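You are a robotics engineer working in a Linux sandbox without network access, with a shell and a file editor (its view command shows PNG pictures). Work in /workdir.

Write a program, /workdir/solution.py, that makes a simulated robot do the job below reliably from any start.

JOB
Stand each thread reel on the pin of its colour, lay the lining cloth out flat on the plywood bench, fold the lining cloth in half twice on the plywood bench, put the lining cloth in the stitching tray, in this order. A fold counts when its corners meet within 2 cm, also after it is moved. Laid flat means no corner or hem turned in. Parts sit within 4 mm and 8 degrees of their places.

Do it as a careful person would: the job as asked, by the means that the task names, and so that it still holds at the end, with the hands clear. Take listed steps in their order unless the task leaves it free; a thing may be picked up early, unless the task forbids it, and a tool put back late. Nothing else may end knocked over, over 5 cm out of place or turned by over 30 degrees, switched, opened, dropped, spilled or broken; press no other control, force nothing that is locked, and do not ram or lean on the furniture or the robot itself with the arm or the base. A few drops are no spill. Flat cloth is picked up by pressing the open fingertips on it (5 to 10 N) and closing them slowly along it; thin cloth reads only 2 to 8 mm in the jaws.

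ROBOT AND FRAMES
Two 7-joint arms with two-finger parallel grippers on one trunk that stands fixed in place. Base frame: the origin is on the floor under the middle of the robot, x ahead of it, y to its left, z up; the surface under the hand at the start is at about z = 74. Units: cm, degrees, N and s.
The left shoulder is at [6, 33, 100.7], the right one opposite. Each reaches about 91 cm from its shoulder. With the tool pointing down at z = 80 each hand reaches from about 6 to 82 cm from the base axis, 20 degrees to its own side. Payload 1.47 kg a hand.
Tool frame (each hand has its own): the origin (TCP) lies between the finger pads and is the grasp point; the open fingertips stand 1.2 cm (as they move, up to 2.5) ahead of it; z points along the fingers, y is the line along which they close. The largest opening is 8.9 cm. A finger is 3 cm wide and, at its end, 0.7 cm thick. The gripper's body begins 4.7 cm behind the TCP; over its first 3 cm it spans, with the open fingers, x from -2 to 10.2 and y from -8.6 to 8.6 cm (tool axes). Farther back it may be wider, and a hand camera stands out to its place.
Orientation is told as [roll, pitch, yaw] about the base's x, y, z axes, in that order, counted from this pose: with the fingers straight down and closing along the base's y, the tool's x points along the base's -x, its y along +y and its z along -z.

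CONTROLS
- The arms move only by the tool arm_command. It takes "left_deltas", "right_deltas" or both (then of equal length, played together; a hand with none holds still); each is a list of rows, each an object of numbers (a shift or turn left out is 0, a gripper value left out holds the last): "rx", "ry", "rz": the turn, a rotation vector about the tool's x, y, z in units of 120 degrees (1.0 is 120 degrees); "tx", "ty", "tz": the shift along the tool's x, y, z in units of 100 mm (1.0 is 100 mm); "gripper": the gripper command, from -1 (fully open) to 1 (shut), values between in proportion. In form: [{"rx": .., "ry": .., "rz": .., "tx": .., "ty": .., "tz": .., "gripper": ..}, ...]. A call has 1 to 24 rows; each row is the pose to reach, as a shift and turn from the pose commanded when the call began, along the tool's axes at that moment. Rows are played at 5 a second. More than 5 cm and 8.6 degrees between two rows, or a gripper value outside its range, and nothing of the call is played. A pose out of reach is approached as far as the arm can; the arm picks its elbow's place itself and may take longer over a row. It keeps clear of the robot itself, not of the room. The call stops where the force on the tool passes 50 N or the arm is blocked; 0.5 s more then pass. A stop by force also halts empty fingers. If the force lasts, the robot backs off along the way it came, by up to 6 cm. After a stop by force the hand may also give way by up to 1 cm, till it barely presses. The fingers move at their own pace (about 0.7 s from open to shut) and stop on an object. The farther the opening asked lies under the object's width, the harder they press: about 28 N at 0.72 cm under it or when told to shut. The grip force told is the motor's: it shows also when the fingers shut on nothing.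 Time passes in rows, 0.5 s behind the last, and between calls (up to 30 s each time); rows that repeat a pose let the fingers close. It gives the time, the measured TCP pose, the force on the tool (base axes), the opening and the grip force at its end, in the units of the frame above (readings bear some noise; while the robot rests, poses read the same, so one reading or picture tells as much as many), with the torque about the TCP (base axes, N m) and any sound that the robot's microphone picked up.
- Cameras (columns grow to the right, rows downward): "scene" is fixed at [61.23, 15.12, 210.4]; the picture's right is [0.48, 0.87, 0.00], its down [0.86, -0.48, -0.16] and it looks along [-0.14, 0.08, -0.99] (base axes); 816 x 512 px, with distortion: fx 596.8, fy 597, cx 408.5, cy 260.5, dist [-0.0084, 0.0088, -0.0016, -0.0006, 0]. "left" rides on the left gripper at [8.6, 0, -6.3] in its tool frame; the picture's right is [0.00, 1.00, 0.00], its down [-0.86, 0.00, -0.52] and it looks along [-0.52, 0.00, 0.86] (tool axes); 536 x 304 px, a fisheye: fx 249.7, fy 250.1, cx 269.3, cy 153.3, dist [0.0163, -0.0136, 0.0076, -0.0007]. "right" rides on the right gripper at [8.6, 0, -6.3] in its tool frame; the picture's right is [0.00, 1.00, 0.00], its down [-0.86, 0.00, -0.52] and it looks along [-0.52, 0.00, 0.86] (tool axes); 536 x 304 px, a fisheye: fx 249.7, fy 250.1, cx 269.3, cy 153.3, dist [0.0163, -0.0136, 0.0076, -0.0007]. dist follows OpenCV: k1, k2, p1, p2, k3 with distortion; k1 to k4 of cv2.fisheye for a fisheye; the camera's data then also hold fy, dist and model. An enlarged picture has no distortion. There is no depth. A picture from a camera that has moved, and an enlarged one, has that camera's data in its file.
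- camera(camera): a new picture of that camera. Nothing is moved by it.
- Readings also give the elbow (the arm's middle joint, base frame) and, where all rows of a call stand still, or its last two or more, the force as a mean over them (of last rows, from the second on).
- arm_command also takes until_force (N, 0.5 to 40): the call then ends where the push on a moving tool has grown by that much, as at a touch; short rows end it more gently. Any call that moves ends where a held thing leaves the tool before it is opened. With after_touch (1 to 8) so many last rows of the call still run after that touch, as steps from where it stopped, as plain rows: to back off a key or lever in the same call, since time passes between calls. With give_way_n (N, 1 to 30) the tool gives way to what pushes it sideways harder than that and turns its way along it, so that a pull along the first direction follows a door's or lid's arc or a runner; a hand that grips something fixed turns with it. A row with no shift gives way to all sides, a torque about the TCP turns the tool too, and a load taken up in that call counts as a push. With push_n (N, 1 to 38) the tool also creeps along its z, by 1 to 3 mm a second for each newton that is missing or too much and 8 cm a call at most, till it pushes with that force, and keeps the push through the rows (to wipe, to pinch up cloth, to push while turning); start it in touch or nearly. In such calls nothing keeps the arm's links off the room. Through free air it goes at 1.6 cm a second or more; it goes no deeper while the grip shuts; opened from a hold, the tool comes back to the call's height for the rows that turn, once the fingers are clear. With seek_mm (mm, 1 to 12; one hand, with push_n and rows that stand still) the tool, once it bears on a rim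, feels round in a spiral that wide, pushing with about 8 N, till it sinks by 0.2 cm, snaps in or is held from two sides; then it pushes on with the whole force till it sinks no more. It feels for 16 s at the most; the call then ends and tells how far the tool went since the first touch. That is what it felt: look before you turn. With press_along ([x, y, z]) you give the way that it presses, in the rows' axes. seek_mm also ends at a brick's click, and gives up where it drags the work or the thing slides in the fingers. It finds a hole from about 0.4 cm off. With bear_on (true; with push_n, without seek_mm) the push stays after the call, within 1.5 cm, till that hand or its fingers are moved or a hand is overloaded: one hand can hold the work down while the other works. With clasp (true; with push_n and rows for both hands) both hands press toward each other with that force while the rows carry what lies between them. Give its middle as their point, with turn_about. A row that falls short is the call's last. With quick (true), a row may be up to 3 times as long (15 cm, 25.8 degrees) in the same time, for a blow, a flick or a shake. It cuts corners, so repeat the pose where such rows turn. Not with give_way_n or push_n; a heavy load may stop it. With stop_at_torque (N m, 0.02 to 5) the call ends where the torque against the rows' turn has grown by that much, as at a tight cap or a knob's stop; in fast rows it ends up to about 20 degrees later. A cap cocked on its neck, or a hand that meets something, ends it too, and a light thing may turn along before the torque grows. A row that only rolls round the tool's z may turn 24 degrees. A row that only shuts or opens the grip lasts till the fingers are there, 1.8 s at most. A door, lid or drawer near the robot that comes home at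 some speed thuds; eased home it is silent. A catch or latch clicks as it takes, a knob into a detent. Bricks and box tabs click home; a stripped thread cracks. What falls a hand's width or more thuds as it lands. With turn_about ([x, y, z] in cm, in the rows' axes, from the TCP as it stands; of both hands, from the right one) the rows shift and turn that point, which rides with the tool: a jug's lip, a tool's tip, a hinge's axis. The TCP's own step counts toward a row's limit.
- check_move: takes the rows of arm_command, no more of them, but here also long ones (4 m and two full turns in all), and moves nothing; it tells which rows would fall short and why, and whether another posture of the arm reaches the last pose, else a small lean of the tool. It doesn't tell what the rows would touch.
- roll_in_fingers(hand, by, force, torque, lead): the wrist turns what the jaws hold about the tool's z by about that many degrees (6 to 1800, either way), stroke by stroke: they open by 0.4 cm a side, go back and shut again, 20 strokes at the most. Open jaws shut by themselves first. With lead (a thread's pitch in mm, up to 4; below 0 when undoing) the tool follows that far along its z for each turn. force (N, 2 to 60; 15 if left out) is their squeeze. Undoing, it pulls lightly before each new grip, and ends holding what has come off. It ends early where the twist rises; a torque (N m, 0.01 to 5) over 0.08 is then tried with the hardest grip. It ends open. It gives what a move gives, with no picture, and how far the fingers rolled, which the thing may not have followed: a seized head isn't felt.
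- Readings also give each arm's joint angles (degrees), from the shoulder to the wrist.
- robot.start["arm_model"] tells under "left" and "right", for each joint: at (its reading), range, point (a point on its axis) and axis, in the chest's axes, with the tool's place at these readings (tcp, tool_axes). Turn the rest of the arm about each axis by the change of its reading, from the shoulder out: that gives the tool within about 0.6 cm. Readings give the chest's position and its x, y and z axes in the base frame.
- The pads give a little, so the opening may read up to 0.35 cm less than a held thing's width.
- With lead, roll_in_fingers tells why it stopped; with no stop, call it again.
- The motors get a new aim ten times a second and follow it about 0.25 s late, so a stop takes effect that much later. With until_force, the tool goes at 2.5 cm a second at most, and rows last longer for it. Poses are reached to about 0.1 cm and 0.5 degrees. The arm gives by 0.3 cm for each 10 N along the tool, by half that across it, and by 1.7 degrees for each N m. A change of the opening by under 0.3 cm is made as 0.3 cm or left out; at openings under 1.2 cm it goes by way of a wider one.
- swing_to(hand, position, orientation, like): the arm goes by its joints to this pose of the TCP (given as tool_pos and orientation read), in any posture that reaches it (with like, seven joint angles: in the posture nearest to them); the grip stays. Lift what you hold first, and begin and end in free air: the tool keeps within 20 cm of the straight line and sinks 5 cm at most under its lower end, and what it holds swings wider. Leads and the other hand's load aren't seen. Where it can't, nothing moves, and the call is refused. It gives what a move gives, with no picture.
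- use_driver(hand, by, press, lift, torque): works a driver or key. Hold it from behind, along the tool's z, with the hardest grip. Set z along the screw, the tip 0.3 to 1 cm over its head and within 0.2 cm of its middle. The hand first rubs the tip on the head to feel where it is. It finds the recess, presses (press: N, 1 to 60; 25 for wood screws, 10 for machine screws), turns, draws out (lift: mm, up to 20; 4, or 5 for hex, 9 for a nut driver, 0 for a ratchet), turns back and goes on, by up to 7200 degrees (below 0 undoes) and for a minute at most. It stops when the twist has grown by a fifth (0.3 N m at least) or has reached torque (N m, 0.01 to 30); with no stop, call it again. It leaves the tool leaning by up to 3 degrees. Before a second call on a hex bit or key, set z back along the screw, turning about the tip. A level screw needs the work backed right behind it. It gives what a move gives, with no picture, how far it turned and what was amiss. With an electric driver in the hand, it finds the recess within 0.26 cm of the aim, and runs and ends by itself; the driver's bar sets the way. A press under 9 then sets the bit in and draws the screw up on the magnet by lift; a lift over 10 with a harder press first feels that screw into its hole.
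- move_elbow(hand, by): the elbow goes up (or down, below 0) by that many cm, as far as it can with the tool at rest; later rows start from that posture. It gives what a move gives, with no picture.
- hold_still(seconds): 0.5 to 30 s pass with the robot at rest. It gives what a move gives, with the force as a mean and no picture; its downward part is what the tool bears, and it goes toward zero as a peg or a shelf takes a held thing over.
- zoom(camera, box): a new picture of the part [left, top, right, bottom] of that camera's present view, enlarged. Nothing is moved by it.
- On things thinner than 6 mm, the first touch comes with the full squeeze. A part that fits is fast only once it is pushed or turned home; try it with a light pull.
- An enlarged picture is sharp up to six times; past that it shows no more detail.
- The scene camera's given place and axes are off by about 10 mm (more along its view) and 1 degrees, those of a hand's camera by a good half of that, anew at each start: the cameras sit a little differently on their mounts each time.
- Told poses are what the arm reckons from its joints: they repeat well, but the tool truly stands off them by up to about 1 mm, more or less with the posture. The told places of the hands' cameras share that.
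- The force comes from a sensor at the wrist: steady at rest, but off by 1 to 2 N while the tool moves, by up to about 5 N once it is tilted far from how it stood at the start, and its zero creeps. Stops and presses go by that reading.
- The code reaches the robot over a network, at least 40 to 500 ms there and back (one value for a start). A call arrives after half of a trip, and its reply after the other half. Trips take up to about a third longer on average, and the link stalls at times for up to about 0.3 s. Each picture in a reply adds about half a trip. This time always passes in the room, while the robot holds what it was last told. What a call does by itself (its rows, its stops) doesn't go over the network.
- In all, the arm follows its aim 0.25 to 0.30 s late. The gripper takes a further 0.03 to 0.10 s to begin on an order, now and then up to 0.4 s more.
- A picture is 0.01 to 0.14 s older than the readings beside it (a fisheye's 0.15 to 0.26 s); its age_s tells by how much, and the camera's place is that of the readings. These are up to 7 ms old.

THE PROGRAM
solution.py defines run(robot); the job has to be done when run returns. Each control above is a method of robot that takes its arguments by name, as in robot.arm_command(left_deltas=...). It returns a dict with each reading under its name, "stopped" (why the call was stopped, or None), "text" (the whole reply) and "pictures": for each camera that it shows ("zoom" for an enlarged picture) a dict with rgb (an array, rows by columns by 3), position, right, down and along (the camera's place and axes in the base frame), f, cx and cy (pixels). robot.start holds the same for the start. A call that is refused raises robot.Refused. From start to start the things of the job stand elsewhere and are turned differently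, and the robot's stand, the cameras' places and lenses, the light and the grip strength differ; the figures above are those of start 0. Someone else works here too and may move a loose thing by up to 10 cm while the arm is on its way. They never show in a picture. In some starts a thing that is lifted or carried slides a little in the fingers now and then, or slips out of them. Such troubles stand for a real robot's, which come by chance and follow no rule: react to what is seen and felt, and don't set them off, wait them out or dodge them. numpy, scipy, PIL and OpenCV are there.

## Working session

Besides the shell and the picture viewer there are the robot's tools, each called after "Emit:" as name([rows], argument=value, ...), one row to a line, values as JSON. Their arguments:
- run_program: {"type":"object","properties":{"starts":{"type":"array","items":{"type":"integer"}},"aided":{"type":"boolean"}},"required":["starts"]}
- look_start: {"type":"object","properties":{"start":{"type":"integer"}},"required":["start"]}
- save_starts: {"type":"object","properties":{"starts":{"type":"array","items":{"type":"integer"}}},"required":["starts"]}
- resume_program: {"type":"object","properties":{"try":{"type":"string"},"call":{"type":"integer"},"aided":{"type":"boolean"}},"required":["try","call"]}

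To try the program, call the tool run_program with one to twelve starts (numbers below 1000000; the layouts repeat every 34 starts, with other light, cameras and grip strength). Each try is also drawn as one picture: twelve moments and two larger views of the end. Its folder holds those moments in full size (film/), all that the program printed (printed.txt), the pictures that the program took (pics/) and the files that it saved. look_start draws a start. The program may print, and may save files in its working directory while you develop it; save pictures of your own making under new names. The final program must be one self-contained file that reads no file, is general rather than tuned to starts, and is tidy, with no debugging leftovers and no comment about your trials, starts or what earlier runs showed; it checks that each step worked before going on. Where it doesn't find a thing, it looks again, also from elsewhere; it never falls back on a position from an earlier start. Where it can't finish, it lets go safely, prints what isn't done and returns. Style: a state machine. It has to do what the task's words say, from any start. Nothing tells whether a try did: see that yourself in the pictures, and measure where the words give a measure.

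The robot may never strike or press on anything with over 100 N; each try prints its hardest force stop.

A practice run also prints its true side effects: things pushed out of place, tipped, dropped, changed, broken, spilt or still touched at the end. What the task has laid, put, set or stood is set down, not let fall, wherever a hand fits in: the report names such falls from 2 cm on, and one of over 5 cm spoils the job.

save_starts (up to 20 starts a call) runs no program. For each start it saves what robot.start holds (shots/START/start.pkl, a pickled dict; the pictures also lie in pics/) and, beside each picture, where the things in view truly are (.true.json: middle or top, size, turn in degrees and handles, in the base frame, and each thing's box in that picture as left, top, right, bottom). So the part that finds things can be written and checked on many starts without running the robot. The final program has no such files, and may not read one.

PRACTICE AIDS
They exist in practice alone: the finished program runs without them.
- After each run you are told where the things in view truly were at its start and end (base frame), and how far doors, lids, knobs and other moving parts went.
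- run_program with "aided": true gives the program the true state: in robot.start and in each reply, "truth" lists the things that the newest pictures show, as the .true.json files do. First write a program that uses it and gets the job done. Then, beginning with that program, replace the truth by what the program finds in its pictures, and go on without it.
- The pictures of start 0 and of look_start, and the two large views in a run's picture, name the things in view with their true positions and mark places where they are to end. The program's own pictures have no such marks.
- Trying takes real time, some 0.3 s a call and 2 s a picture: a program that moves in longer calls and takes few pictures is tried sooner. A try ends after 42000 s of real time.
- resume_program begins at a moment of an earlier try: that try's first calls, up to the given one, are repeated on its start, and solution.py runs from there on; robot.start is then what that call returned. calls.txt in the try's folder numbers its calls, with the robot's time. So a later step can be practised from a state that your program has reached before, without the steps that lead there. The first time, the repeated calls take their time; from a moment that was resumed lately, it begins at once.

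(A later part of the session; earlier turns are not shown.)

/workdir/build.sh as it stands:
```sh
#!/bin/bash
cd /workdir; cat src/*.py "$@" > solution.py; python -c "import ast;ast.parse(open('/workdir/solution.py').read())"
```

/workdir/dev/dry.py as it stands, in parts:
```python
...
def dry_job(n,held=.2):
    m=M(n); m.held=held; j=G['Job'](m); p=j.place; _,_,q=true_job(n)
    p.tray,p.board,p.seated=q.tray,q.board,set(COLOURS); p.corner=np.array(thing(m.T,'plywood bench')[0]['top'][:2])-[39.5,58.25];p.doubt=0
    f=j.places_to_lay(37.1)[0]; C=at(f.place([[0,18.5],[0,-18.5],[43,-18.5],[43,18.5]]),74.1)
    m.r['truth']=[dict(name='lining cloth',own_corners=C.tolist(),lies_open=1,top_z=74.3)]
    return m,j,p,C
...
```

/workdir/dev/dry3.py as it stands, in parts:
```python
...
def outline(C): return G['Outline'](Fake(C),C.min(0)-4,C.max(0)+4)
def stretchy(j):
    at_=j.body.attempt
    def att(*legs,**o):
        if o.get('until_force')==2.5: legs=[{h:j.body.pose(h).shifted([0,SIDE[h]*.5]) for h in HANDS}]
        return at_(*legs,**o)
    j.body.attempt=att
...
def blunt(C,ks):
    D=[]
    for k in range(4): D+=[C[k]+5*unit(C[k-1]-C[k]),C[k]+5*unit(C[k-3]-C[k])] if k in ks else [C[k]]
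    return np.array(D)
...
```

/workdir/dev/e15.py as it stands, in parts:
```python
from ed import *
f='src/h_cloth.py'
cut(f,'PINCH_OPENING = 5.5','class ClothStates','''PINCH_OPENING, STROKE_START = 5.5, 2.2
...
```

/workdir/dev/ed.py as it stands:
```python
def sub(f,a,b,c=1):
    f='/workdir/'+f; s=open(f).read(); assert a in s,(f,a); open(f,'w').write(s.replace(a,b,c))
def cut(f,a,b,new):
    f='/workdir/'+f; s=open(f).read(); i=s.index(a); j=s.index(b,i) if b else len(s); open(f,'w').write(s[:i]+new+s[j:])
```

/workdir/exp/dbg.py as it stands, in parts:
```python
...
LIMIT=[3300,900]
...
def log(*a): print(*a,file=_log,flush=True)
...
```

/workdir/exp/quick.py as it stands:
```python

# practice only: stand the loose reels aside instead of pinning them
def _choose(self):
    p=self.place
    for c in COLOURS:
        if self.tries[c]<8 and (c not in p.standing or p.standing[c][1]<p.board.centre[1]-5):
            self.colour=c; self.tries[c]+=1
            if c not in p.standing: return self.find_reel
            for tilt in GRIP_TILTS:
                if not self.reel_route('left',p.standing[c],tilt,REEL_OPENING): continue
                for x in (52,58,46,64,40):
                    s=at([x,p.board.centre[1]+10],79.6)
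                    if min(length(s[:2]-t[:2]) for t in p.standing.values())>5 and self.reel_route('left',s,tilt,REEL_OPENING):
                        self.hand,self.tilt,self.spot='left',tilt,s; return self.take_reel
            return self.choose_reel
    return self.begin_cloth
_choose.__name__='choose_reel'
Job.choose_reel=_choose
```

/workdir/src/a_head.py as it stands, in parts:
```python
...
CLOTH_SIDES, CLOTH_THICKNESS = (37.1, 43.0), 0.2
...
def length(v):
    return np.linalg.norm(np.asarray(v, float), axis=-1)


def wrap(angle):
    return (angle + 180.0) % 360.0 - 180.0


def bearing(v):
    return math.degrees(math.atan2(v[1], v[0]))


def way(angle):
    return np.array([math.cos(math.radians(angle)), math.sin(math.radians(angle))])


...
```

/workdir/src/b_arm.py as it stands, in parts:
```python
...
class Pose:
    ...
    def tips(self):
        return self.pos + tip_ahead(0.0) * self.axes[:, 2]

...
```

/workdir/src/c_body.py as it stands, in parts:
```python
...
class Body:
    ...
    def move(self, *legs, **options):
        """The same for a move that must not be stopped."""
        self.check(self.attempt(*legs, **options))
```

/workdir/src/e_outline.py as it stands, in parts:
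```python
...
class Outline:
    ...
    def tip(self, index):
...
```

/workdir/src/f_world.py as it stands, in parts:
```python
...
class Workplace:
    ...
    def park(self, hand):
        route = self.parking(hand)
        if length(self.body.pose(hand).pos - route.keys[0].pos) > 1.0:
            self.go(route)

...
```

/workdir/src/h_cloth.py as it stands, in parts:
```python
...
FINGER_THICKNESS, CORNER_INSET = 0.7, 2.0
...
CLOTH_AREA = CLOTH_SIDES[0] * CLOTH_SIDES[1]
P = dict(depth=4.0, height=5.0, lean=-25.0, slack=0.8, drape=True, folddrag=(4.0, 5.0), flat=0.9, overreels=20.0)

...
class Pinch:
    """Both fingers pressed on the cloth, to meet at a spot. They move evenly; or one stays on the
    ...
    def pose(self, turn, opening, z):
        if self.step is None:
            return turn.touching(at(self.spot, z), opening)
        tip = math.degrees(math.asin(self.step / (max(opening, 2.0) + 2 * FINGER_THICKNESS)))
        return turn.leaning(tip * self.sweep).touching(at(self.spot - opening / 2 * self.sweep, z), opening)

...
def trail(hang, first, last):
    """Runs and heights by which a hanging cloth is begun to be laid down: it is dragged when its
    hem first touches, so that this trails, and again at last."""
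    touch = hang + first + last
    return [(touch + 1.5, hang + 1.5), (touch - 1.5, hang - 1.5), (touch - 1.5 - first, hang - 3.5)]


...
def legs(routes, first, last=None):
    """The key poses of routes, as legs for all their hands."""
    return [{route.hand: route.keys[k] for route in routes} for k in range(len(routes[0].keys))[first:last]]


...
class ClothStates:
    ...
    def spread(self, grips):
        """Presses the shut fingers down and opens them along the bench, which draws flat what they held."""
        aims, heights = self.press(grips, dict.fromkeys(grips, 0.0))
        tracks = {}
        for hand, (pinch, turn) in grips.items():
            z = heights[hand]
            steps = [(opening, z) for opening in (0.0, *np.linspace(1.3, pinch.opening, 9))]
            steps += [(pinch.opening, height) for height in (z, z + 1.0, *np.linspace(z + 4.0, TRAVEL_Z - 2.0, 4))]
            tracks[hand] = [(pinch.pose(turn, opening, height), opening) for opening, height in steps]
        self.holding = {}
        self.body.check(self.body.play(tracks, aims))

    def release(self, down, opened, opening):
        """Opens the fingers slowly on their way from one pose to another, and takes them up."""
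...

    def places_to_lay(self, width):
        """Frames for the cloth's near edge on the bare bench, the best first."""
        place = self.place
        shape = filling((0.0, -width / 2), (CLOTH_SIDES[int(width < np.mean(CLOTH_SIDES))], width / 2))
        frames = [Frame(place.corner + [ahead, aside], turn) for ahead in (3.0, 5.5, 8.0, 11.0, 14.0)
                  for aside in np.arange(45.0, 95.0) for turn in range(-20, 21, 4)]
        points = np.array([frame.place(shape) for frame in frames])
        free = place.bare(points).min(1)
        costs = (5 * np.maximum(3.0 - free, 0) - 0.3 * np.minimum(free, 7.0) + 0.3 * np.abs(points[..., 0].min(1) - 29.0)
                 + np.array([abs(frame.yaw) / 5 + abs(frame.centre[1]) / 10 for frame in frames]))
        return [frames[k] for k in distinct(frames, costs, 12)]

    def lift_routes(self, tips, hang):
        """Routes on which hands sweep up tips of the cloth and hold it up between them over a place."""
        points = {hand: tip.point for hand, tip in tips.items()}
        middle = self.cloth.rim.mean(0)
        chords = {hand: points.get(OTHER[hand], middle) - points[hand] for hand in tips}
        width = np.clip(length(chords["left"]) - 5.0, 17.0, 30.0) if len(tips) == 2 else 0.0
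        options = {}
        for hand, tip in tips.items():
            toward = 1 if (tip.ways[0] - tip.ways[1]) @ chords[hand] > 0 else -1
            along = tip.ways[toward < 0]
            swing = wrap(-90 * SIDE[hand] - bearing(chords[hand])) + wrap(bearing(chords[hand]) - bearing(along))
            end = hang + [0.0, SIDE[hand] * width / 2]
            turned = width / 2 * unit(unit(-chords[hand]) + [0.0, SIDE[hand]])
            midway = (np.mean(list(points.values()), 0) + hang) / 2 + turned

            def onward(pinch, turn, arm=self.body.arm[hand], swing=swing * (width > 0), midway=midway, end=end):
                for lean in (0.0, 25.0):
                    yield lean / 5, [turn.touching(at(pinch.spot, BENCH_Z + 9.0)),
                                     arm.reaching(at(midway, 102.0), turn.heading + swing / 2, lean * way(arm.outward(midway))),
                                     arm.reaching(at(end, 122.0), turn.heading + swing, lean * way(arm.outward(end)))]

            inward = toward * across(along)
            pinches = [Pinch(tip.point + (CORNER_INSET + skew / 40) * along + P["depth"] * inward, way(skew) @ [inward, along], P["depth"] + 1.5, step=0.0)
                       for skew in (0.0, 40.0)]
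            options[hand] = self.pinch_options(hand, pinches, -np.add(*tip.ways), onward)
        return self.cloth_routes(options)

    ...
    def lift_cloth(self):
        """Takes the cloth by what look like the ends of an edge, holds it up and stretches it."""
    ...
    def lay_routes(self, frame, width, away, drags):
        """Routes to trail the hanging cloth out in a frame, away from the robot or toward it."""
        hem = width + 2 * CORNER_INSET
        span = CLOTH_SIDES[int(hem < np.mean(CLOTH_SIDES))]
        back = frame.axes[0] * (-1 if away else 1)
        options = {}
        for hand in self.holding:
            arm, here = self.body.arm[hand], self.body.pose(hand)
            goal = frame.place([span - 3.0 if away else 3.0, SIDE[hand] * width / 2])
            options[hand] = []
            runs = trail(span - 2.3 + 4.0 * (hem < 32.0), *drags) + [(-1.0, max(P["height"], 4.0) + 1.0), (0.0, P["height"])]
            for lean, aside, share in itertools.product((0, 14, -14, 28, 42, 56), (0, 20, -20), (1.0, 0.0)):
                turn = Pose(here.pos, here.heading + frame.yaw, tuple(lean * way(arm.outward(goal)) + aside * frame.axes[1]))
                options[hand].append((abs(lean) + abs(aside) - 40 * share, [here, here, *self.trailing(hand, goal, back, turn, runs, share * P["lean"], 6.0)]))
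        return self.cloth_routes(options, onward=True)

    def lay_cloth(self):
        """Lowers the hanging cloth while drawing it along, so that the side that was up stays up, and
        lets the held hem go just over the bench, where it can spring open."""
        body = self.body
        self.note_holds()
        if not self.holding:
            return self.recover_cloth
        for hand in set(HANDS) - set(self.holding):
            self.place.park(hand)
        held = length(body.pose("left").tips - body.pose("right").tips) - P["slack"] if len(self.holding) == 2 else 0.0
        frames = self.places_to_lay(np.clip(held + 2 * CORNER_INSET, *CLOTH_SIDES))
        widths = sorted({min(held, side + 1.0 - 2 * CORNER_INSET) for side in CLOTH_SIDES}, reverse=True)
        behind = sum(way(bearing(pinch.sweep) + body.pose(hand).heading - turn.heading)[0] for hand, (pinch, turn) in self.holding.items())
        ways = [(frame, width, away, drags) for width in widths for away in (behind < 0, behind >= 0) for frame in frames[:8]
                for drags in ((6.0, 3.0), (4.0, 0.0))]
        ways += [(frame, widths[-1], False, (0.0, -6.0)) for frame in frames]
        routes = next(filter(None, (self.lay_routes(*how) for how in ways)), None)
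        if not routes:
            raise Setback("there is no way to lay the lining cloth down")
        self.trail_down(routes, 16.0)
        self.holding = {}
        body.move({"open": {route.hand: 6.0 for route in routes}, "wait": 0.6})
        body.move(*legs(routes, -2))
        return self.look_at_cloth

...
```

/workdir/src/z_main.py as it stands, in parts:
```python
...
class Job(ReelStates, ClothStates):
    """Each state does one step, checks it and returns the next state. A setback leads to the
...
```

```bash
cd /workdir; cat src/c_body.py; cat src/e_outline.py
```

```text
# ---------------------------------------------------------------- motion

SWIVELS = (0.0, -25.0, 25.0)


class Setback(Exception):
    """A step has not gone as planned; the state machine looks again and decides anew."""


class NoWay(Setback):
    """An arm can't get where it should; it has touched nothing."""


def block(centre, half=(0.0, 0.0), top=300.0, bottom=0.0, yaw=0.0, rounding=0.0):
    """An upright obstacle: a box in the plan, grown by rounding."""
    return [centre[0], centre[1], *half, *way(yaw), rounding, bottom, top]


def gaps(points, blocks):
    """The distance of each point from the nearest block; below zero inside."""
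    nearest = np.full(points.shape[:-1], np.inf)
    for x, y, half_x, half_y, c, s, rounding, bottom, top in blocks:
        dx, dy = points[..., 0] - x, points[..., 1] - y
        a, b = np.abs(c * dx + s * dy) - half_x, np.abs(c * dy - s * dx) - half_y
        side = np.hypot(np.maximum(a, 0), np.maximum(b, 0)) + np.minimum(np.maximum(a, b), 0) - rounding
        over = np.maximum(points[..., 2] - top, bottom - points[..., 2])
        gap = np.hypot(np.maximum(side, 0), np.maximum(over, 0)) + np.minimum(np.maximum(side, over), 0)
        nearest = np.minimum(nearest, gap)
    return nearest


def apart(balls, other_balls):
    """The room to spare between the balls of the two arms, for each pair of postures."""
    (middles, radii), (others, other_radii) = balls, other_balls
    squares = (np.square(middles).sum(2)[:, :, None] + np.square(others).sum(2)[:, None]
               - 2 * middles @ others.transpose(0, 2, 1))
    return (np.sqrt(np.maximum(squares, 0)) - radii[:, None] - other_radii).min((1, 2)) - 2.0


def between(keys, counts):
    """The poses along key poses, so many to each leg."""
    return [a.blend(b, k / n) for a, b, n in zip(keys, keys[1:], counts) for k in range(1, n + 1)]


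def steps_needed(a, b, shift, turn):
    turned = abs(b.heading - a.heading) + length(np.subtract(b.lean, a.lean))
    return max(1, math.ceil(max(length(b.pos - a.pos) / shift, turned / turn)))


def leg_counts(options):
    """How many poses each leg needs to be checked at, whichever of the options is taken."""
    return np.max([[steps_needed(a, b, 4.0, 12.0) for a, b in zip(keys, keys[1:])]
                   for _, keys, *_ in options], 0).astype(int)


@dataclass
class Route:
    """Key poses for a hand, the postures along them, and the least room to spare in cm."""
    hand: str
    keys: list
    postures: np.ndarray
    room: float
    cost: float
    note: object = None

    @property
    def price(self):
        return self.cost + 40 * max(0.0, 1.0 - self.room)


def total_price(routes):
    return sum(route.price for route in routes)


class Body:
    """The two arms: their readings, and moves that keep clear of the blocks around them."""

    MARGINS = np.repeat([2.0, 0.7, 0.1], [len(ARM_BALLS), len(HAND_BALLS), 2 * len(FINGER_BALLS)])

    def __init__(self, robot):
        self.robot = robot
        self.readings = dict(robot.start)
        self.arm = {h: Arm(h, robot.start["chest position"]) for h in HANDS}

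    def call(self, control, **arguments):
        reply = getattr(self.robot, control)(**arguments)
        self.readings.update(reply)
        return reply

    @staticmethod
    def check(reply):
        if reply["stopped"]:
            raise Setback(reply["stopped"])

    def opening(self, hand):
        return self.readings[hand + "_width"]

    def force(self, hand):
        return np.array(self.readings[hand + "_ft_force"])

    def joints(self, hand):
        return np.array(self.readings[hand + "_joint angles"], float)

    def pose(self, hand):
        """The measured pose; its heading is unwound as the wrist joint is."""
        turn = Rotation.from_euler("xyz", self.readings[hand + "_orientation"], degrees=True)
        pose = Pose.from_axes(self.readings[hand + "_tool_pos"], turn.as_matrix() * [-1.0, 1.0, -1.0])
        return self.arm[hand].unwound(pose, self.joints(hand)[6])

    # Planning.

    def room(self, hand, postures, opening, blocks, other=None):
        """For each posture, the room to spare among blocks and beside the other arm's postures."""
        middles, radii = self.arm[hand].balls(postures.reshape(-1, 7), opening)
        spare = gaps(middles, blocks) - radii - self.MARGINS
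        solid = len(ARM_BALLS) + len(HAND_BALLS)
        above = middles[:, :solid, 2] - BENCH_Z - (radii + self.MARGINS)[:solid]
        hand_and_upper_arm = ((middles[:, len(ARM_BALLS):], radii[len(ARM_BALLS):]), (middles[:, :UPPER_ARM], radii[:UPPER_ARM]))
        room = np.min([spare.min(1), above.min(1), apart(*hand_and_upper_arm) + 1.0], 0)
        if other is not None:
            room = np.minimum(room, apart((middles, radii), self.arm[OTHER[hand]].balls(other.reshape(-1, 7), opening)))
        return room.reshape(postures.shape[:-1])

    def routes(self, hand, options, opening, blocks, other=None, counts=None, onward=False):
        """The routes for those options that a hand can follow, from any posture or onward from its
        present one. An option is a cost, a list of key poses and perhaps a note."""
        arm = self.arm[hand]
        if onward:
            swivels, first = np.zeros(len(options)), np.tile(self.joints(hand), (len(options), 1))
        else:
            swivels = np.repeat(SWIVELS, len(options))
            first, reached = arm.solve([option[1][0] for option in options] * len(SWIVELS), swivels)
            options = list(itertools.compress(options * len(SWIVELS), reached))
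            swivels, first = swivels[reached], first[reached]
        if not options:
            return []
        counts = leg_counts(options) if counts is None else counts
        postures, kept = arm.follow(first, [between(option[1], counts) for option in options])
        if not kept.any():
            return []
        rooms = self.room(hand, postures[kept], opening, blocks, other).min(1)
        return [Route(hand, options[k][1], postures[k], room, options[k][0] + abs(swivels[k]) / 10, *options[k][2:])
                for k, room in zip(np.flatnonzero(kept), rooms)]

    def clear_route(self, hand, options, opening, blocks, **how):
        """The cheapest route with room to spare, or None."""
        options = sorted(options, key=lambda option: option[0])
        for first in range(0, len(options), 40):
            routes = [r for r in self.routes(hand, options[first:first + 40], opening, blocks, **how) if r.room > 0]
            if routes:
                return min(routes, key=lambda route: route.price)
        return None

    def best_route(self, hand, options, opening, blocks):
        """The same beside the other arm as it stands; there has to be one."""
        route = self.clear_route(hand, options, opening, blocks, other=self.joints(OTHER[hand]))
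        if route is None:
            raise NoWay(f"no clear route for the {hand} hand")
        return route

    def routes_together(self, options, opening, blocks, **how):
        """The cheapest routes that hands can follow in step, given options for each; none if there are none."""
        counts = leg_counts(itertools.chain(*options.values()))
        choices = []
        for hand in sorted(options, reverse=True):
            choices.append([route for route in self.routes(hand, options[hand], opening, blocks, counts=counts, **how)
                            if route.room > 0])
            if not choices[-1]:
                return []
        balls = {id(route): self.arm[route.hand].balls(route.postures, opening) for route in itertools.chain(*choices)}
        for routes in sorted(itertools.product(*choices), key=total_price)[:400]:
            first = routes[0]
            if all(apart(balls[id(first)], balls[id(route)]).min() > 0 for route in routes[1:]):
                return list(routes)
        return []

    def swing_room(self, hand, starts, ends, blocks):
        """The room to spare along swings between postures."""
        shares = np.linspace(0.0, 1.0, 17)[:, None]
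        postures = starts[:, None] * (1 - shares) + ends[:, None] * shares
        return self.room(hand, postures, self.opening(hand), blocks, self.joints(OTHER[hand]))

    # Moving.

    def swing(self, hand, posture, splits=3):
        """Goes to a posture by the joints, in parts if the tool would stray far from a straight line."""
        arm = self.arm[hand]
        postures = np.linspace(self.joints(hand), posture, 9)
        pos, axes = arm.tool(*arm.links(postures))
        strays = length(pos - np.linspace(pos[0], pos[-1], 9)).max() > 19 or pos[:, 2].min() < pos[::8, 2].min() - 4
        if not (strays and splits):
            orientation = Rotation.from_matrix(axes[-1] * [-1.0, 1.0, -1.0]).as_euler("xyz", degrees=True)
            try:
                return self.check(self.call("swing_to", hand=hand, position=pos[-1].tolist(),
                                            orientation=orientation.tolist(), like=posture.tolist()))
            except self.robot.Refused as refusal:
                if not splits:
                    raise NoWay(str(refusal)) from refusal
        self.swing(hand, postures[4], splits - 1)
        return self.swing(hand, posture, splits - 1)

    def travel(self, route, blocks):
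        """Swings a hand to the beginning of a route, by way of another posture if need be."""
        hand, arm = route.hand, self.arm[route.hand]
        start, end = self.joints(hand)[None], route.postures[:1]
        direct = self.swing_room(hand, start, end, blocks)[0]
        needed = min(direct[0] - 0.5, direct[-1] - 0.5, 0.0)
        if direct.min() < needed:
            here, there = self.pose(hand), route.keys[0]
            poses = [here.blend(there, t).shifted([ahead, aside, up]) for aside in (0.0, -12.0)
                     for ahead in (0.0, 10.0, -12.0) for up in (4.0, 10.0, -5.0, 18.0) for t in (0.5, 0.0, 1.0)]
            stops, reached = arm.solve(poses * len(SWIVELS), np.repeat(SWIVELS, len(poses)))
            followed, kept = arm.follow(start.repeat(len(poses), 0), [between([here, pose], [8]) for pose in poses])
            stops, reached = np.vstack([stops, followed[:, -1]]), np.concatenate([reached, kept])
            room = np.minimum(self.swing_room(hand, start, stops, blocks), self.swing_room(hand, stops, end, blocks))
            room = np.where(reached, np.minimum(room.min(1), needed), -np.inf)
            if max(room.max(), direct.min()) < needed - 1.0:
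                raise NoWay(f"no clear way for the {hand} arm")
            if room.max() > direct.min():
                self.swing(hand, stops[room.argmax()])
        self.swing(hand, end[0])

    def raise_elbow(self, hand):
        """Brings an elbow that has drifted aside back up; the tool stays where it is."""
        if abs(self.joints(hand)[2]) > 25.0:
            with suppress(self.robot.Refused):
                self.call("move_elbow", hand=hand, by=12.0)

    def withdraw(self, hand, height, blocks):
        """Takes a hand up to a height, by the way that leaves most room."""
        here = self.pose(hand)
        ends = [here.at_height(max(height, here.pos[2])).shifted(by) for by in [(0.0, 0.0), *5.0 * spokes(8)]]
        starts = np.tile(self.joints(hand), (len(ends), 1))
        postures, kept = self.arm[hand].follow(starts, [between([here, end], [6]) for end in ends])
        room = self.room(hand, postures, self.opening(hand), blocks, self.joints(OTHER[hand]))
        self.attempt({hand: ends[np.argmax(np.minimum(room, 0.0).mean(1) + kept)]}, speed=12.0)

    def play(self, tracks, aims=None, **options):
        """Plays lists of (pose, opening), a list for each hand, and returns the last reply. Hands
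        that press on something go on from the aims that they were last given."""
        count = len(next(iter(tracks.values())))
        aims = aims or {h: self.pose(h) for h in tracks}
        for first in range(0, count, 24):
            rows = {h + "_deltas": self.rows(t[first - 1][0] if first else aims[h], t[first:first + 24])
                    for h, t in tracks.items()}
            reply = self.call("arm_command", **rows, **options)
            if reply["stopped"]:
                break
        return reply

    @staticmethod
    def rows(now, track):
        back = now.axes.T
        rows = []
        for pose, opening in track:
            shift = back @ (pose.pos - now.pos) / 10.0
            turn = Rotation.from_matrix(back @ pose.axes).as_rotvec(degrees=True) / 120.0
            row = dict(zip(("tx", "ty", "tz", "rx", "ry", "rz"), map(float, (*shift, *turn))))
            if opening is not None:
                row["gripper"] = float(np.clip(1.0 - 2.0 * opening / MAX_OPENING, -1.0, 1.0))
            rows.append(row)
        return rows

    def attempt(self, *legs, speed=22.0, **options):
        """Goes through legs and returns the last reply. A leg maps hands to poses and may hold
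        "speed" (cm/s), "open" (hands to openings) and "wait" (seconds at its end)."""
        hands = [h for h in HANDS if any(h in leg or h in leg.get("open", {}) for leg in legs)]
        last = {h: self.pose(h) for h in hands}
        tracks = {h: [] for h in hands}
        for leg in legs:
            goal = {h: leg.get(h, last[h]) for h in hands}
            count = max(steps_needed(last[h], goal[h], leg.get("speed", speed) / 5.0, 7.5) for h in hands)
            for h in hands:
                poses = between([last[h], goal[h]], [count]) + [goal[h]] * round(5 * leg.get("wait", 0))
                tracks[h] += [(pose, leg.get("open", {}).get(h)) for pose in poses]
            last = goal
        return self.play(tracks, **options)

    def move(self, *legs, **options):
        """The same for a move that must not be stopped."""
        self.check(self.attempt(*legs, **options))


# ---------------------------------------------------------------- seeing the cloth

def cloth_share(seen):
    """From 0 beside the red cloth to 1 on it; a half on its edge."""
    return np.nan_to_num(np.clip(seen[..., 1] / 0.84, 0, 1) * (seen[..., 2] < 0.17 + 0.25 * seen[..., 1]))


def largest_patch(mask):
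    labels, count = ndimage.label(ndimage.binary_opening(mask, iterations=2))
    if not count:
        return labels > 0
    patch = labels == 1 + np.bincount(labels.ravel())[1:].argmax()
    return ndimage.binary_fill_holes(ndimage.binary_dilation(patch, iterations=3, mask=mask))


def fit_line(points):
    """A point of the line through points, its way from first to last, and how far they stray from it."""
    middle = points.mean(0)
    _, spread, axes = np.linalg.svd(points - middle, full_matrices=False)
    return middle, axes[0] * np.sign(axes[0] @ (points[-1] - points[0]) + 1e-9), spread[1] / math.sqrt(len(points))


def crossing(a, a_way, b, b_way):
    return a + a_way * ((b - a) @ across(b_way)) / (a_way @ across(b_way) + 1e-9)


@dataclass
class Tip:
    """A point of the cloth's outline that juts out. ways: along the outline, ahead and back.
    corner: where these would meet. quality: from 0 to 1, how much it looks like a free corner of the cloth."""
    index: int
    point: np.ndarray
    ways: tuple
    corner: np.ndarray
    quality: float


class Outline:
    """The cloth as a view shows it in the plan. rim: points around it, anticlockwise, STEP apart."""

    STEP = 0.25

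    def __init__(self, view, low, high, z=BENCH_Z + CLOTH_THICKNESS):
        self.grid = Grid(low, high, 0.125)
        seen = cv2.GaussianBlur(np.nan_to_num(view.tones_at(self.grid.points(z))), (0, 0), 0.8)
        self.mask = largest_patch(cloth_share(seen) > 0.5)
        self.area = self.mask.sum() * self.grid.cell ** 2
        if self.area < 60.0:
            raise Setback("the lining cloth is not to be seen")
        contours, _ = cv2.findContours(self.mask.astype(np.uint8), cv2.RETR_EXTERNAL, cv2.CHAIN_APPROX_NONE)
        rim = ndimage.gaussian_filter1d(self.grid.place(max(contours, key=len)[:, 0, ::-1]), 1.0, axis=0, mode="wrap")
        run = np.concatenate([[0.0], np.cumsum(length(np.diff(rim, axis=0)))])
        self.rim = np.column_stack([np.interp(np.arange(0.0, run[-1], self.STEP), run, line) for line in rim.T])
        self.depth = ndimage.distance_transform_edt(self.mask) * self.grid.cell
        lightness = seen[..., 0]
        self.creases = np.abs(cv2.GaussianBlur(lightness, (0, 0), 1.0) - cv2.GaussianBlur(lightness, (0, 0), 3.0))

    def stretch(self, index, start, end):
        """The rim's points between two distances along it from a point."""
        steps = np.linspace(start, end, round(abs(end - start) / self.STEP) + 1) / self.STEP
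        return self.rim[(index + np.round(steps).astype(int)) % len(self.rim)]

    @cached_property
    def tips(self):
        ahead, back = unit(np.roll(self.rim, -8, 0) - self.rim), unit(self.rim - np.roll(self.rim, 8, 0))
        turn = np.degrees(np.arctan2((across(back.T).T * ahead).sum(1), (back * ahead).sum(1)))
        return [self.tip(k) for k in np.flatnonzero((turn > 30) & (turn == ndimage.maximum_filter1d(turn, 21, mode="wrap")))]

    def tip(self, index):
        (a, ahead, a_stray), (b, back, b_stray) = (fit_line(self.stretch(index, 0.75 * s, 5.0 * s)) for s in (1, -1))
        point = self.rim[index]
        angle = (bearing(back) - bearing(ahead)) % 360
        corner = crossing(a, ahead, b, back)
        blunt = length(corner - point)
        inside = point + Grid((0.0, 0.0), (6.0, 6.0), 0.25).points(0.0)[..., :2] @ np.array([ahead, back])
        inside = inside[self.grid.read(self.depth, inside) > 0.9]
        creased = np.mean(self.grid.read(self.creases, inside) > 0.02) if len(inside) else 1.0
        quality = (np.interp(angle, (15, 50, 78, 100, 125, 160), (0.5, 0.8, 1.0, 1.0, 0.3, 0.1))
                   * np.interp(blunt, (0.4, 1.2), (1.0, 0.5))
                   * np.interp(a_stray + b_stray, (0.08, 0.3), (1.0, 0.6))
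                   * np.interp(creased, (0.02, 0.3), (1.0, 0.6)))
        return Tip(index, point, (ahead, back), corner if blunt < 1.5 else point, float(quality))

    def worth(self, a, b):
        """How likely it is that the cloth falls open when it hangs from two tips: most of all if
        a whole edge runs from the one to the other."""
        apart = length(a.point - b.point)
        run = self.STEP * min((a.index - b.index) % len(self.rim), (b.index - a.index) % len(self.rim))
        whole = max(np.interp(run - side, (-9.0, -1.0, 1.0, 5.0), (0.0, 1.0, 1.0, 0.0)) * weight
                    for side, weight in zip(CLOTH_SIDES, (1.0, 0.85)))
        straight = np.interp(apart / run, (0.82, 0.95, 0.99), (0.0, 0.8, 1.0))
        return (a.quality + b.quality + min(a.quality, b.quality)) * (0.4 + whole * straight) * min(apart / 32.0, 1.0)

    @cached_property
    def corners(self):
        """Those of the four-sided figure that fits the rim, anticlockwise."""
        corners = cv2.boxPoints(cv2.minAreaRect(self.rim.astype(np.float32))).astype(float)
        for tolerance in (3.0, 1.0):
            sides = []
            for a, b in zip(corners, np.roll(corners, -1, 0)):
                along, off = Frame(a, bearing(b - a)).local(self.rim).T
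                near = (np.abs(off) < tolerance) & (along > tolerance) & (along < length(b - a) - tolerance)
                sides.append(fit_line(self.rim[near])[:2] if near.sum() > 20 else (a, unit(b - a)))
            corners = np.array([crossing(*sides[k - 1], *sides[k]) for k in range(4)])
        return corners

    def whole_corners(self):
        """Where the corners of a nearly flat cloth would be if none of it were turned in, each
        with the ways of its edges. What is missing is put on the more creased side."""
        box = cv2.boxPoints(cv2.minAreaRect(self.rim.astype(np.float32))).astype(float)
        frame = Frame(box.mean(0), bearing(box[1] - box[0]))
        half = np.abs(frame.local(box[0]))
        cells = np.argwhere((self.creases > 0.02) & (self.depth > 0.9))
        creases = frame.local(self.grid.place(cells))
        ends = np.array([[(creases[:, k] * sign > half[k] - 7.0).sum() + 20.0 for k in (0, 1)] for sign in (-1, 1)]) ** 2
        sizes = min((np.array(CLOTH_SIDES)[::k] for k in (1, -1)),
                    key=lambda sizes: 10 * np.maximum(2 * half - sizes - 1.5, 0).sum() + np.abs(sizes - 2 * half) @ (1 - ends.sum(0) / ends.sum()))
        missing = np.maximum(sizes - 2 * half, 0.0) * ends / ends.sum(0)
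        (a, b), (c, d) = -half - missing[0], half + missing[1]
        whole = frame.place([(a, b), (c, b), (c, d), (a, d)])
        if np.abs(np.sort(self.sides) - np.repeat(CLOTH_SIDES, 2)).max() < 0.8:
            whole = self.corners
        return [(whole[k], unit(whole[k - 3] - whole[k]), unit(whole[k - 1] - whole[k]), length(whole[k - 3] - whole[k]))
                for k in range(4)]

    def shortfall(self, point):
        """The way from a point to the cloth; none if it is on it."""
        inside = cv2.pointPolygonTest(self.rim.astype(np.float32), tuple(map(float, point)), False) > 0
        return (self.rim[length(self.rim - point).argmin()] - point) * (not inside)

    @property
    def sides(self):
        return length(np.roll(self.corners, -1, 0) - self.corners)

    @property
    def unevenness(self):
        """How far the rim and its four-sided figure are apart at the most."""
        figure = self.corners.astype(np.float32)
        return max(max(abs(cv2.pointPolygonTest(figure, tuple(point), True)) for point in self.rim[::2]),
                   length(self.rim[:, None] - self.corners).min(0).max())
```

```bash
cd /workdir/dev; cat > /tmp/e.py <<'E'
from ed import *
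f='src/h_cloth.py'
sub(f,'P = dict(depth=4.0,','P = dict(skew=0.0, end="air", depth=4.0,')
sub(f,'''            pinches = [Pinch(tip.point + (CORNER_INSET + skew / 40) * along + P["depth"] * inward, way(skew) @ [inward, along], P["depth"] + 1.5, step=0.0)
                       for skew in (0.0, 40.0)]
''','''            depth = P["depth"] + 0.6 * (P["skew"] == 45)
            sweep, beside = way(P["skew"]) @ [inward, along], way(P["skew"] + 90) @ [inward, along]
            pinches = [Pinch(tip.point + depth * sweep + {0: 2.0, 45: 0.0, 90: -1.6}[P["skew"]] * beside, sweep, depth + 1.5, step=0.0)]
            self.inset = (pinches[0].spot - tip.point) @ along
''')
sub(f,'''        hem = width + 2 * CORNER_INSET
''','''        hem = width + 2 * self.inset
''')
sub(f,'''            runs = trail(span - 2.3 + 4.0 * (hem < 32.0), *drags) + [(-1.0, max(P["height"], 4.0) + 1.0), (0.0, P["height"])]
''','''            runs = trail(span - 2.3 + 4.0 * (hem < 32.0), *drags)
            runs += [(4.0, P["height"] + 1.5), (0.0, P["height"])] if P["end"] == "air" else [(0.0, 3.5), (0.0, 0.6)]
''')
sub(f,'''np.clip(held + 2 * CORNER_INSET, *CLOTH_SIDES))''','''np.clip(held + 2 * self.inset, *CLOTH_SIDES))''')
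sub(f,'''side + 1.0 - 2 * CORNER_INSET)''','''side + 1.0 - 2 * self.inset)''')
sub(f,'''        behind = sum(way(bearing(pinch.sweep) + body.pose(hand).heading - turn.heading)[0] for hand, (pinch, turn) in self.holding.items())
''','''        behind = sum(way(bearing(self.cloth.rim.mean(0) - pinch.spot) + body.pose(hand).heading - turn.heading)[0]
                     for hand, (pinch, turn) in self.holding.items())
''')
sub(f,'''        self.holding = {}
        body.move({"open": {route.hand: 6.0 for route in routes}, "wait": 0.6})
        body.move(*legs(routes, -2))
''','''        if P["end"] == "air":
            self.holding = {}
            body.move({"open": {route.hand: 6.0 for route in routes}, "wait": 0.6})
            body.move(*legs(routes, -2))
        else:
            grips = {}
            for route in routes:
                (pinch, turn), down = self.holding[route.hand], route.keys[-3]
                grips[route.hand] = replace(pinch, spot=down.tips[:2], sweep=way(bearing(pinch.sweep) + down.heading - turn.heading)), down
            self.spread(grips)
''')
E
PYTHONPATH=. python /tmp/e.py; cd ..; cat > exp/x9.py <<'E'

LIMIT[:]=[3000,3000]
_rng=np.random.default_rng()
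_c=lambda *a:a[_rng.integers(len(a))]
def draw(job):
    c=_c
    skew,end=c((0,'air'),(0,'air'),(45,'air'),(45,'air'),(45,'low'),(90,'low'),(90,'air'),(0,'low'))
    if job.cloth is None or job.cloth.area<1300: skew,end=0,'air'
    P.update(skew=skew,end=end,depth=c(3.5,4.),height=c(2.5,5.,9.) if end=='air' else 0,lean=c(20.,45.) if end=='air' else 0. if skew<90 else c(0.,25.),
             slack=c(.3,1.5) if (skew,end)!=(0,'low') else c(2.,4.),flat=.9)
    log('PARAM',P)
_look=Job.look_at_cloth
def _look2(self):
    n=_look(self)
    draw(self)
    return self.lift_cloth
_look2.__name__='look_at_cloth'
Job.look_at_cloth=_look2
_td=Job.trail_down
def _td2(self,routes,speed):
    _td(self,routes,speed)
    log('  SWEEPS',*[round(wrap(bearing(p.sweep)+self.body.pose(h).heading-t.heading)) for h,(p,t) in self.holding.items()])
Job.trail_down=_td2
MOST_SECONDS=9000
E
cat src/z_main.py; cat dev/dry7.py | head -70
```

```text
# ---------------------------------------------------------------- the state machine

MOST_STATES, MOST_SETBACKS, MOST_SECONDS = 400, 40, 3000.0
CLOTH_STEPS = ("laid out flat", "folded once", "folded twice", "in the stitching tray")


class Job(ReelStates, ClothStates):
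    """Each state does one step, checks it and returns the next state. A setback leads to the
    fallback state of the present part of the job."""

    def __init__(self, robot):
        self.body = Body(robot)
        self.place = Workplace(self.body)
        self.fallback = self.survey
        self.tries = Counter()
        self.colour = self.hand = self.tilt = self.spot = self.lying = None
        self.last_seen = at(self.place.corner + [25.0, 95.0], BENCH_Z)
        self.gripping, self.barred = False, []
        self.cloth = self.crease = None
        self.holding = {}
        self.folds = self.cloth_steps = 0

    def run(self):
        state = self.survey
        for _ in range(MOST_STATES):
            if not state or self.tries["setbacks"] > MOST_SETBACKS or self.body.readings["time_s"] > MOST_SECONDS:
                break
            try:
                state = self.enter(state)
            except (Setback, self.body.robot.Refused):
                self.tries["setbacks"] += 1
                state = self.fallback
        if state:
            self.give_up()
        for colour in set(COLOURS) - self.place.seated:
            print(f"Not done: the {colour} reel is not on its pin.")
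        for step in CLOTH_STEPS[self.cloth_steps:]:
            print(f"Not done: the lining cloth is not {step}.")

    def enter(self, state):
        return state()

    def give_up(self):
        """Sets down what a hand holds and takes both hands up."""
        body = self.body
        holders = [self.hand] if self.gripping else list(self.holding)
        with suppress(Setback, body.robot.Refused):
            if holders:
                body.attempt({hand: body.pose(hand).at_height(BENCH_Z + 3.5) for hand in holders}, until_force=3)
            body.attempt({"open": dict.fromkeys(HANDS, PINCH_OPENING), "wait": 0.8})
            for hand in HANDS:
                body.withdraw(hand, TRAVEL_Z, self.place.furniture())


def run(robot):
    Job(robot).run()
"""the whole cloth stage on the kinematic mock"""
from why import *
def rect(c,yaw,w,d): return G['Frame'](np.array(c),yaw).place([(0,-w/2),(d,-w/2),(d,w/2),(0,w/2)])
if __name__=='__main__':
  for n in map(int,sys.argv[1:]):
    m,j,p,C=dry_job(n,.3); C=C[:,:2]; out=[n]; t0=time.process_time(); stretchy(j); T=[0]
    def lap(): t=time.process_time(); d=t-max(T[0],t0); T[0]=t; return f'({d:.0f}s)'
    seen=[]; td=j.trail_down; j.trail_down=lambda r,s:(seen.append(r),td(r,s))
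    tk=j.take; taken=[]; j.take=lambda r:(taken.append(r),tk(r))[1]
    def tr(): r=seen[-1]; return f'dir{bearing(r[0].keys[-3].tips-r[0].keys[-7].tips):.0f} run{length((r[0].keys[-3].tips-r[0].keys[-7].tips)[:2]):.0f} l{[round(length(x.keys[-3].lean)) for x in r]} from{r[0].keys[-7].tips[0]-p.corner[0]:.0f} l{[round(length(x.keys[-7].lean)) for x in r]}'
    try:
        f=j.places_to_lay(37.1)[0]; g=j.places_to_lay(43)[0]; out.append(f'lane {f.centre.round()}/{f.yaw} free {p.bare(f.place(G["filling"]((0,-18.5),(43,18.5)))).min():.1f},{p.bare(g.place(G["filling"]((0,-21.5),(37,21.5)))).min():.1f}')
        if os.environ.get('LIFT','1')=='1':
            pass
            for ks in ((2,3),(0,1))[:int(os.environ.get('HEMS',2))]:
                j.cloth=outline(blunt(C,ks)); park(p); j.lift_cloth(); j.lay_cloth(); out.append(('near ','far ')[ks[0]==0]+tr()+lap())
        j.cloth=outline(C); park(p)
        if j.fold_hanging()!=j.look_at_cloth: raise G['Setback']('NOFOLD1')
        R=seen[-1]; out.append('f1 '+tr()+lap())
        a,b=[r.keys[-3].tips[:2] for r in R]; half=length(a-b)/2+2; back=unit((R[0].keys[-7].tips-R[0].keys[-3].tips)[:2]); hang=R[0].keys[2].tips[2]-76.5
        S=Frame((a+b)/2,bearing(back)).place([(-2.5,-half),(hang,-half),(hang,half),(-2.5,half)]); out[-1]+=f' at{S.mean(0).round()}'
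        j.cloth=outline(S); park(p)
        if j.fold_over()!=j.look_at_cloth: raise G['Setback']('NOFOLD2')
        r=taken[-1][0]; out.append(f'f2 {r.hand[0]} l{length(r.keys[1].lean):.0f}'+lap())
        K=Frame(S.mean(0),bearing(-j.crease)).place([(0,-10.75),(half,-10.75),(half,10.75),(0,10.75)])
        j.cloth=outline(K); park(p)
        if j.drag_to_tray()!=j.look_at_cloth: raise G['Setback']('NODRAG')
        r=taken[-1][0]; out.append(f'drag {r.hand[0]} l{length(r.keys[1].lean):.0f} turn{j.entries(r.note[0].spot,j.crease)[0][0]:.0f} top{max(k.tips[2] for k in r.keys[2:-1]):.0f} sw{r.keys[-1].heading-r.keys[0].heading:.0f}'+lap())
    except G['Setback'] as e: out.append(repr(e))
    print(*out,sep=' | ',flush=True)
```

```bash
cd /workdir; ./build.sh exp/dbg.py; cd dev; cat > dry8.py <<'E'
from why import *
for n in map(int,sys.argv[1:]):
    m,j,p,C=dry_job(n,.3); C=C[:,:2]; stretchy(j)
    seen=[]; td=j.trail_down; j.trail_down=lambda r,s:(seen.append(r),td(r,s))
    tk=j.take; taken=[]; j.take=lambda r:(taken.append(r),tk(r))[1]
    def tr(): r=seen[-1]; return f'n{len(r)} dir{bearing(r[0].keys[-3].tips-r[0].keys[-7].tips):.0f} l{[np.round(x.keys[-3].lean).tolist() for x in r]} h{[round(x.keys[-3].heading) for x in r]} pl{[round(length(x.keys[1].lean)) for x in taken[-1]]}'
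    for skew,end,lean in ((0,'air',45),(45,'air',20),(45,'low',0),(90,'low',25),(90,'air',45)):
        G['P'].update(skew=skew,end=end,lean=lean,height=5.); out=[n,skew,end]
        for ks in ((2,3),(0,1)):
            try:
                j.cloth=outline(blunt(C,ks)); park(p); j.lift_cloth(); j.lay_cloth(); out.append(('near ','far ')[ks[0]==0]+tr())
            except G['Setback'] as e: out.append(repr(e)); j.holding={}
        print(*out,sep=' | ',flush=True)
E
(timeout 500 python dry8.py 10 > /tmp/d1 2>&1 & timeout 500 python dry8.py 20 > /tmp/d2 2>&1; wait); cut -c1-250 /tmp/d1 /tmp/d2
```

```text
10 | 0 | air | near n2 dir180 l[[0.0, 0.0], [-14.0, 2.0]] h[-90, 90] pl[0, 28] | far n2 dir0 l[[12.0, 6.0], [0.0, 0.0]] h[-90, 90] pl[0, 0]
10 | 45 | air | near n2 dir180 l[[20.0, 0.0], [-14.0, 2.0]] h[135, 45] pl[0, 16] | far n2 dir0 l[[12.0, 6.0], [-6.0, -1.0]] h[45, -45] pl[0, 0]
10 | 45 | low | near n2 dir180 l[[0.0, 0.0], [-14.0, 2.0]] h[135, 45] pl[0, 16] | far n2 dir0 l[[12.0, 6.0], [0.0, 0.0]] h[45, -45] pl[0, 0]
10 | 90 | low | near n2 dir-180 l[[25.0, 0.0], [-14.0, 2.0]] h[180, 0] pl[0, 7] | far n2 dir0 l[[12.0, 6.0], [-11.0, -1.0]] h[0, 0] pl[0, 0]
10 | 90 | air | near n2 dir-180 l[[45.0, 0.0], [-14.0, 2.0]] h[180, 0] pl[0, 7] | far n2 dir0 l[[12.0, 6.0], [0.0, 0.0]] h[0, 0] pl[0, 0]
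20 | 0 | air | near n2 dir180 l[[45.0, 20.0], [-13.0, 4.0]] h[-90, 90] pl[0, 16] | far n2 dir0 l[[0.0, 0.0], [0.0, 0.0]] h[-90, 90] pl[0, 0]
20 | 45 | air | near n2 dir180 l[[20.0, 0.0], [7.0, 24.0]] h[135, 45] pl[0, 16] | far n2 dir0 l[[0.0, 0.0], [-6.0, -2.0]] h[45, -45] pl[0, 0]
20 | 45 | low | near n2 dir180 l[[0.0, 0.0], [-13.0, 4.0]] h[135, 45] pl[0, 16] | far n2 dir0 l[[0.0, 0.0], [0.0, 0.0]] h[45, -45] pl[0, 0]
20 | 90 | low | near n2 dir176 l[[25.0, -2.0], [13.0, 21.0]] h[176, -4] pl[0, 7] | far n2 dir-4 l[[0.0, 0.0], [3.0, -2.0]] h[-4, -4] pl[0, 0]
20 | 90 | air | near n2 dir176 l[[45.0, -3.0], [0.0, 0.0]] h[176, -4] pl[0, 7] | far n2 dir-4 l[[0.0, 0.0], [0.0, 0.0]] h[-4, -4] pl[0, 0]
```

```bash
cd /workdir/dev; cat > /tmp/e.py <<'E'
from ed import *
f='src/h_cloth.py'
sub(f,'def places_to_lay(self, width):','def places_to_lay(self, width, nearest=29.0):')
sub(f,'.min(1) - 29.0)','.min(1) - nearest)')
sub(f,'for ahead in (3.0, 5.5, 8.0, 11.0, 14.0)','for ahead in (3.0, 5.5, 8.0, 11.0, 14.0, 17.0)')
sub(f,'''        frames = self.places_to_lay(np.clip(held + 2 * self.inset, *CLOTH_SIDES))
''','''        frames = {away: self.places_to_lay(np.clip(held + 2 * self.inset, *CLOTH_SIDES), 25.0 if away else 36.0) for away in (False, True)}
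''')
sub(f,'for frame in frames[:8]','for frame in frames[away][:8]')
sub(f,'(0.0, -6.0)) for frame in frames]','(0.0, -6.0)) for frame in frames[False] + frames[True]]')
sub(f,'(abs(lean) + abs(aside) - 40 * share,','(abs(lean) + abs(aside) - 60 * share,')
E
PYTHONPATH=. python /tmp/e.py; cd ..; ./build.sh exp/dbg.py; cd dev; (timeout 500 python dry8.py 10 > /tmp/d1 2>&1 & timeout 500 python dry8.py 13 > /tmp/d2 2>&1; wait); cut -c1-250 /tmp/d1 /tmp/d2; cd ..; ./build.sh exp/dbg.py exp/quick.py exp/x9.py
```

```text
10 | 0 | air | near n2 dir180 l[[0.0, 0.0], [0.0, 0.0]] h[-90, 90] pl[0, 28] | far n2 dir0 l[[0.0, 0.0], [0.0, 0.0]] h[-90, 90] pl[0, 0]
10 | 45 | air | near n2 dir180 l[[20.0, 0.0], [6.0, 2.0]] h[135, 45] pl[0, 16] | far n2 dir0 l[[-8.0, 27.0], [-6.0, -1.0]] h[45, -45] pl[0, 0]
10 | 45 | low | near n2 dir180 l[[0.0, 0.0], [0.0, 0.0]] h[135, 45] pl[0, 16] | far n2 dir0 l[[0.0, 0.0], [0.0, 0.0]] h[45, -45] pl[0, 0]
10 | 90 | low | near n2 dir180 l[[25.0, 0.0], [11.0, 2.0]] h[180, 0] pl[0, 7] | far n2 dir0 l[[0.0, 0.0], [-11.0, -1.0]] h[0, 0] pl[0, 0]
10 | 90 | air | near n2 dir-180 l[[35.0, -9.0], [31.0, 22.0]] h[180, 0] pl[0, 7] | far n2 dir0 l[[0.0, 0.0], [0.0, 0.0]] h[0, 0] pl[0, 0]
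13 | 0 | air | near n2 dir180 l[[0.0, 0.0], [0.0, 0.0]] h[-90, 90] pl[0, 0] | far n2 dir0 l[[12.0, 6.0], [0.0, 0.0]] h[90, 90] pl[16, 0]
13 | 45 | air | near n2 dir180 l[[20.0, 0.0], [6.0, 1.0]] h[135, 45] pl[0, 7] | far n2 dir0 l[[12.0, 6.0], [-6.0, -1.0]] h[45, -45] pl[7, 0]
13 | 45 | low | near n2 dir180 l[[0.0, 0.0], [0.0, 0.0]] h[135, 45] pl[0, 7] | far n2 dir0 l[[12.0, 6.0], [0.0, 0.0]] h[45, -45] pl[7, 0]
13 | 90 | low | near n2 dir180 l[[25.0, 0.0], [11.0, 21.0]] h[180, 0] pl[0, 0] | far n2 dir0 l[[12.0, 6.0], [-11.0, -1.0]] h[0, 0] pl[7, 0]
13 | 90 | air | near n2 dir180 l[[35.0, -10.0], [0.0, 0.0]] h[180, 0] pl[0, 0] | far n2 dir0 l[[12.0, 6.0], [0.0, 0.0]] h[0, 0] pl[7, 0]
```

```bash
cd /workdir; sed -i "s/lean=c(20.,45.) if end=='air'/lean=c(0.,20.,20.,35.) if end=='air'/" exp/x9.py; ./build.sh exp/dbg.py exp/quick.py exp/x9.py; python -c "import solution"
```

```text
(no output)
```

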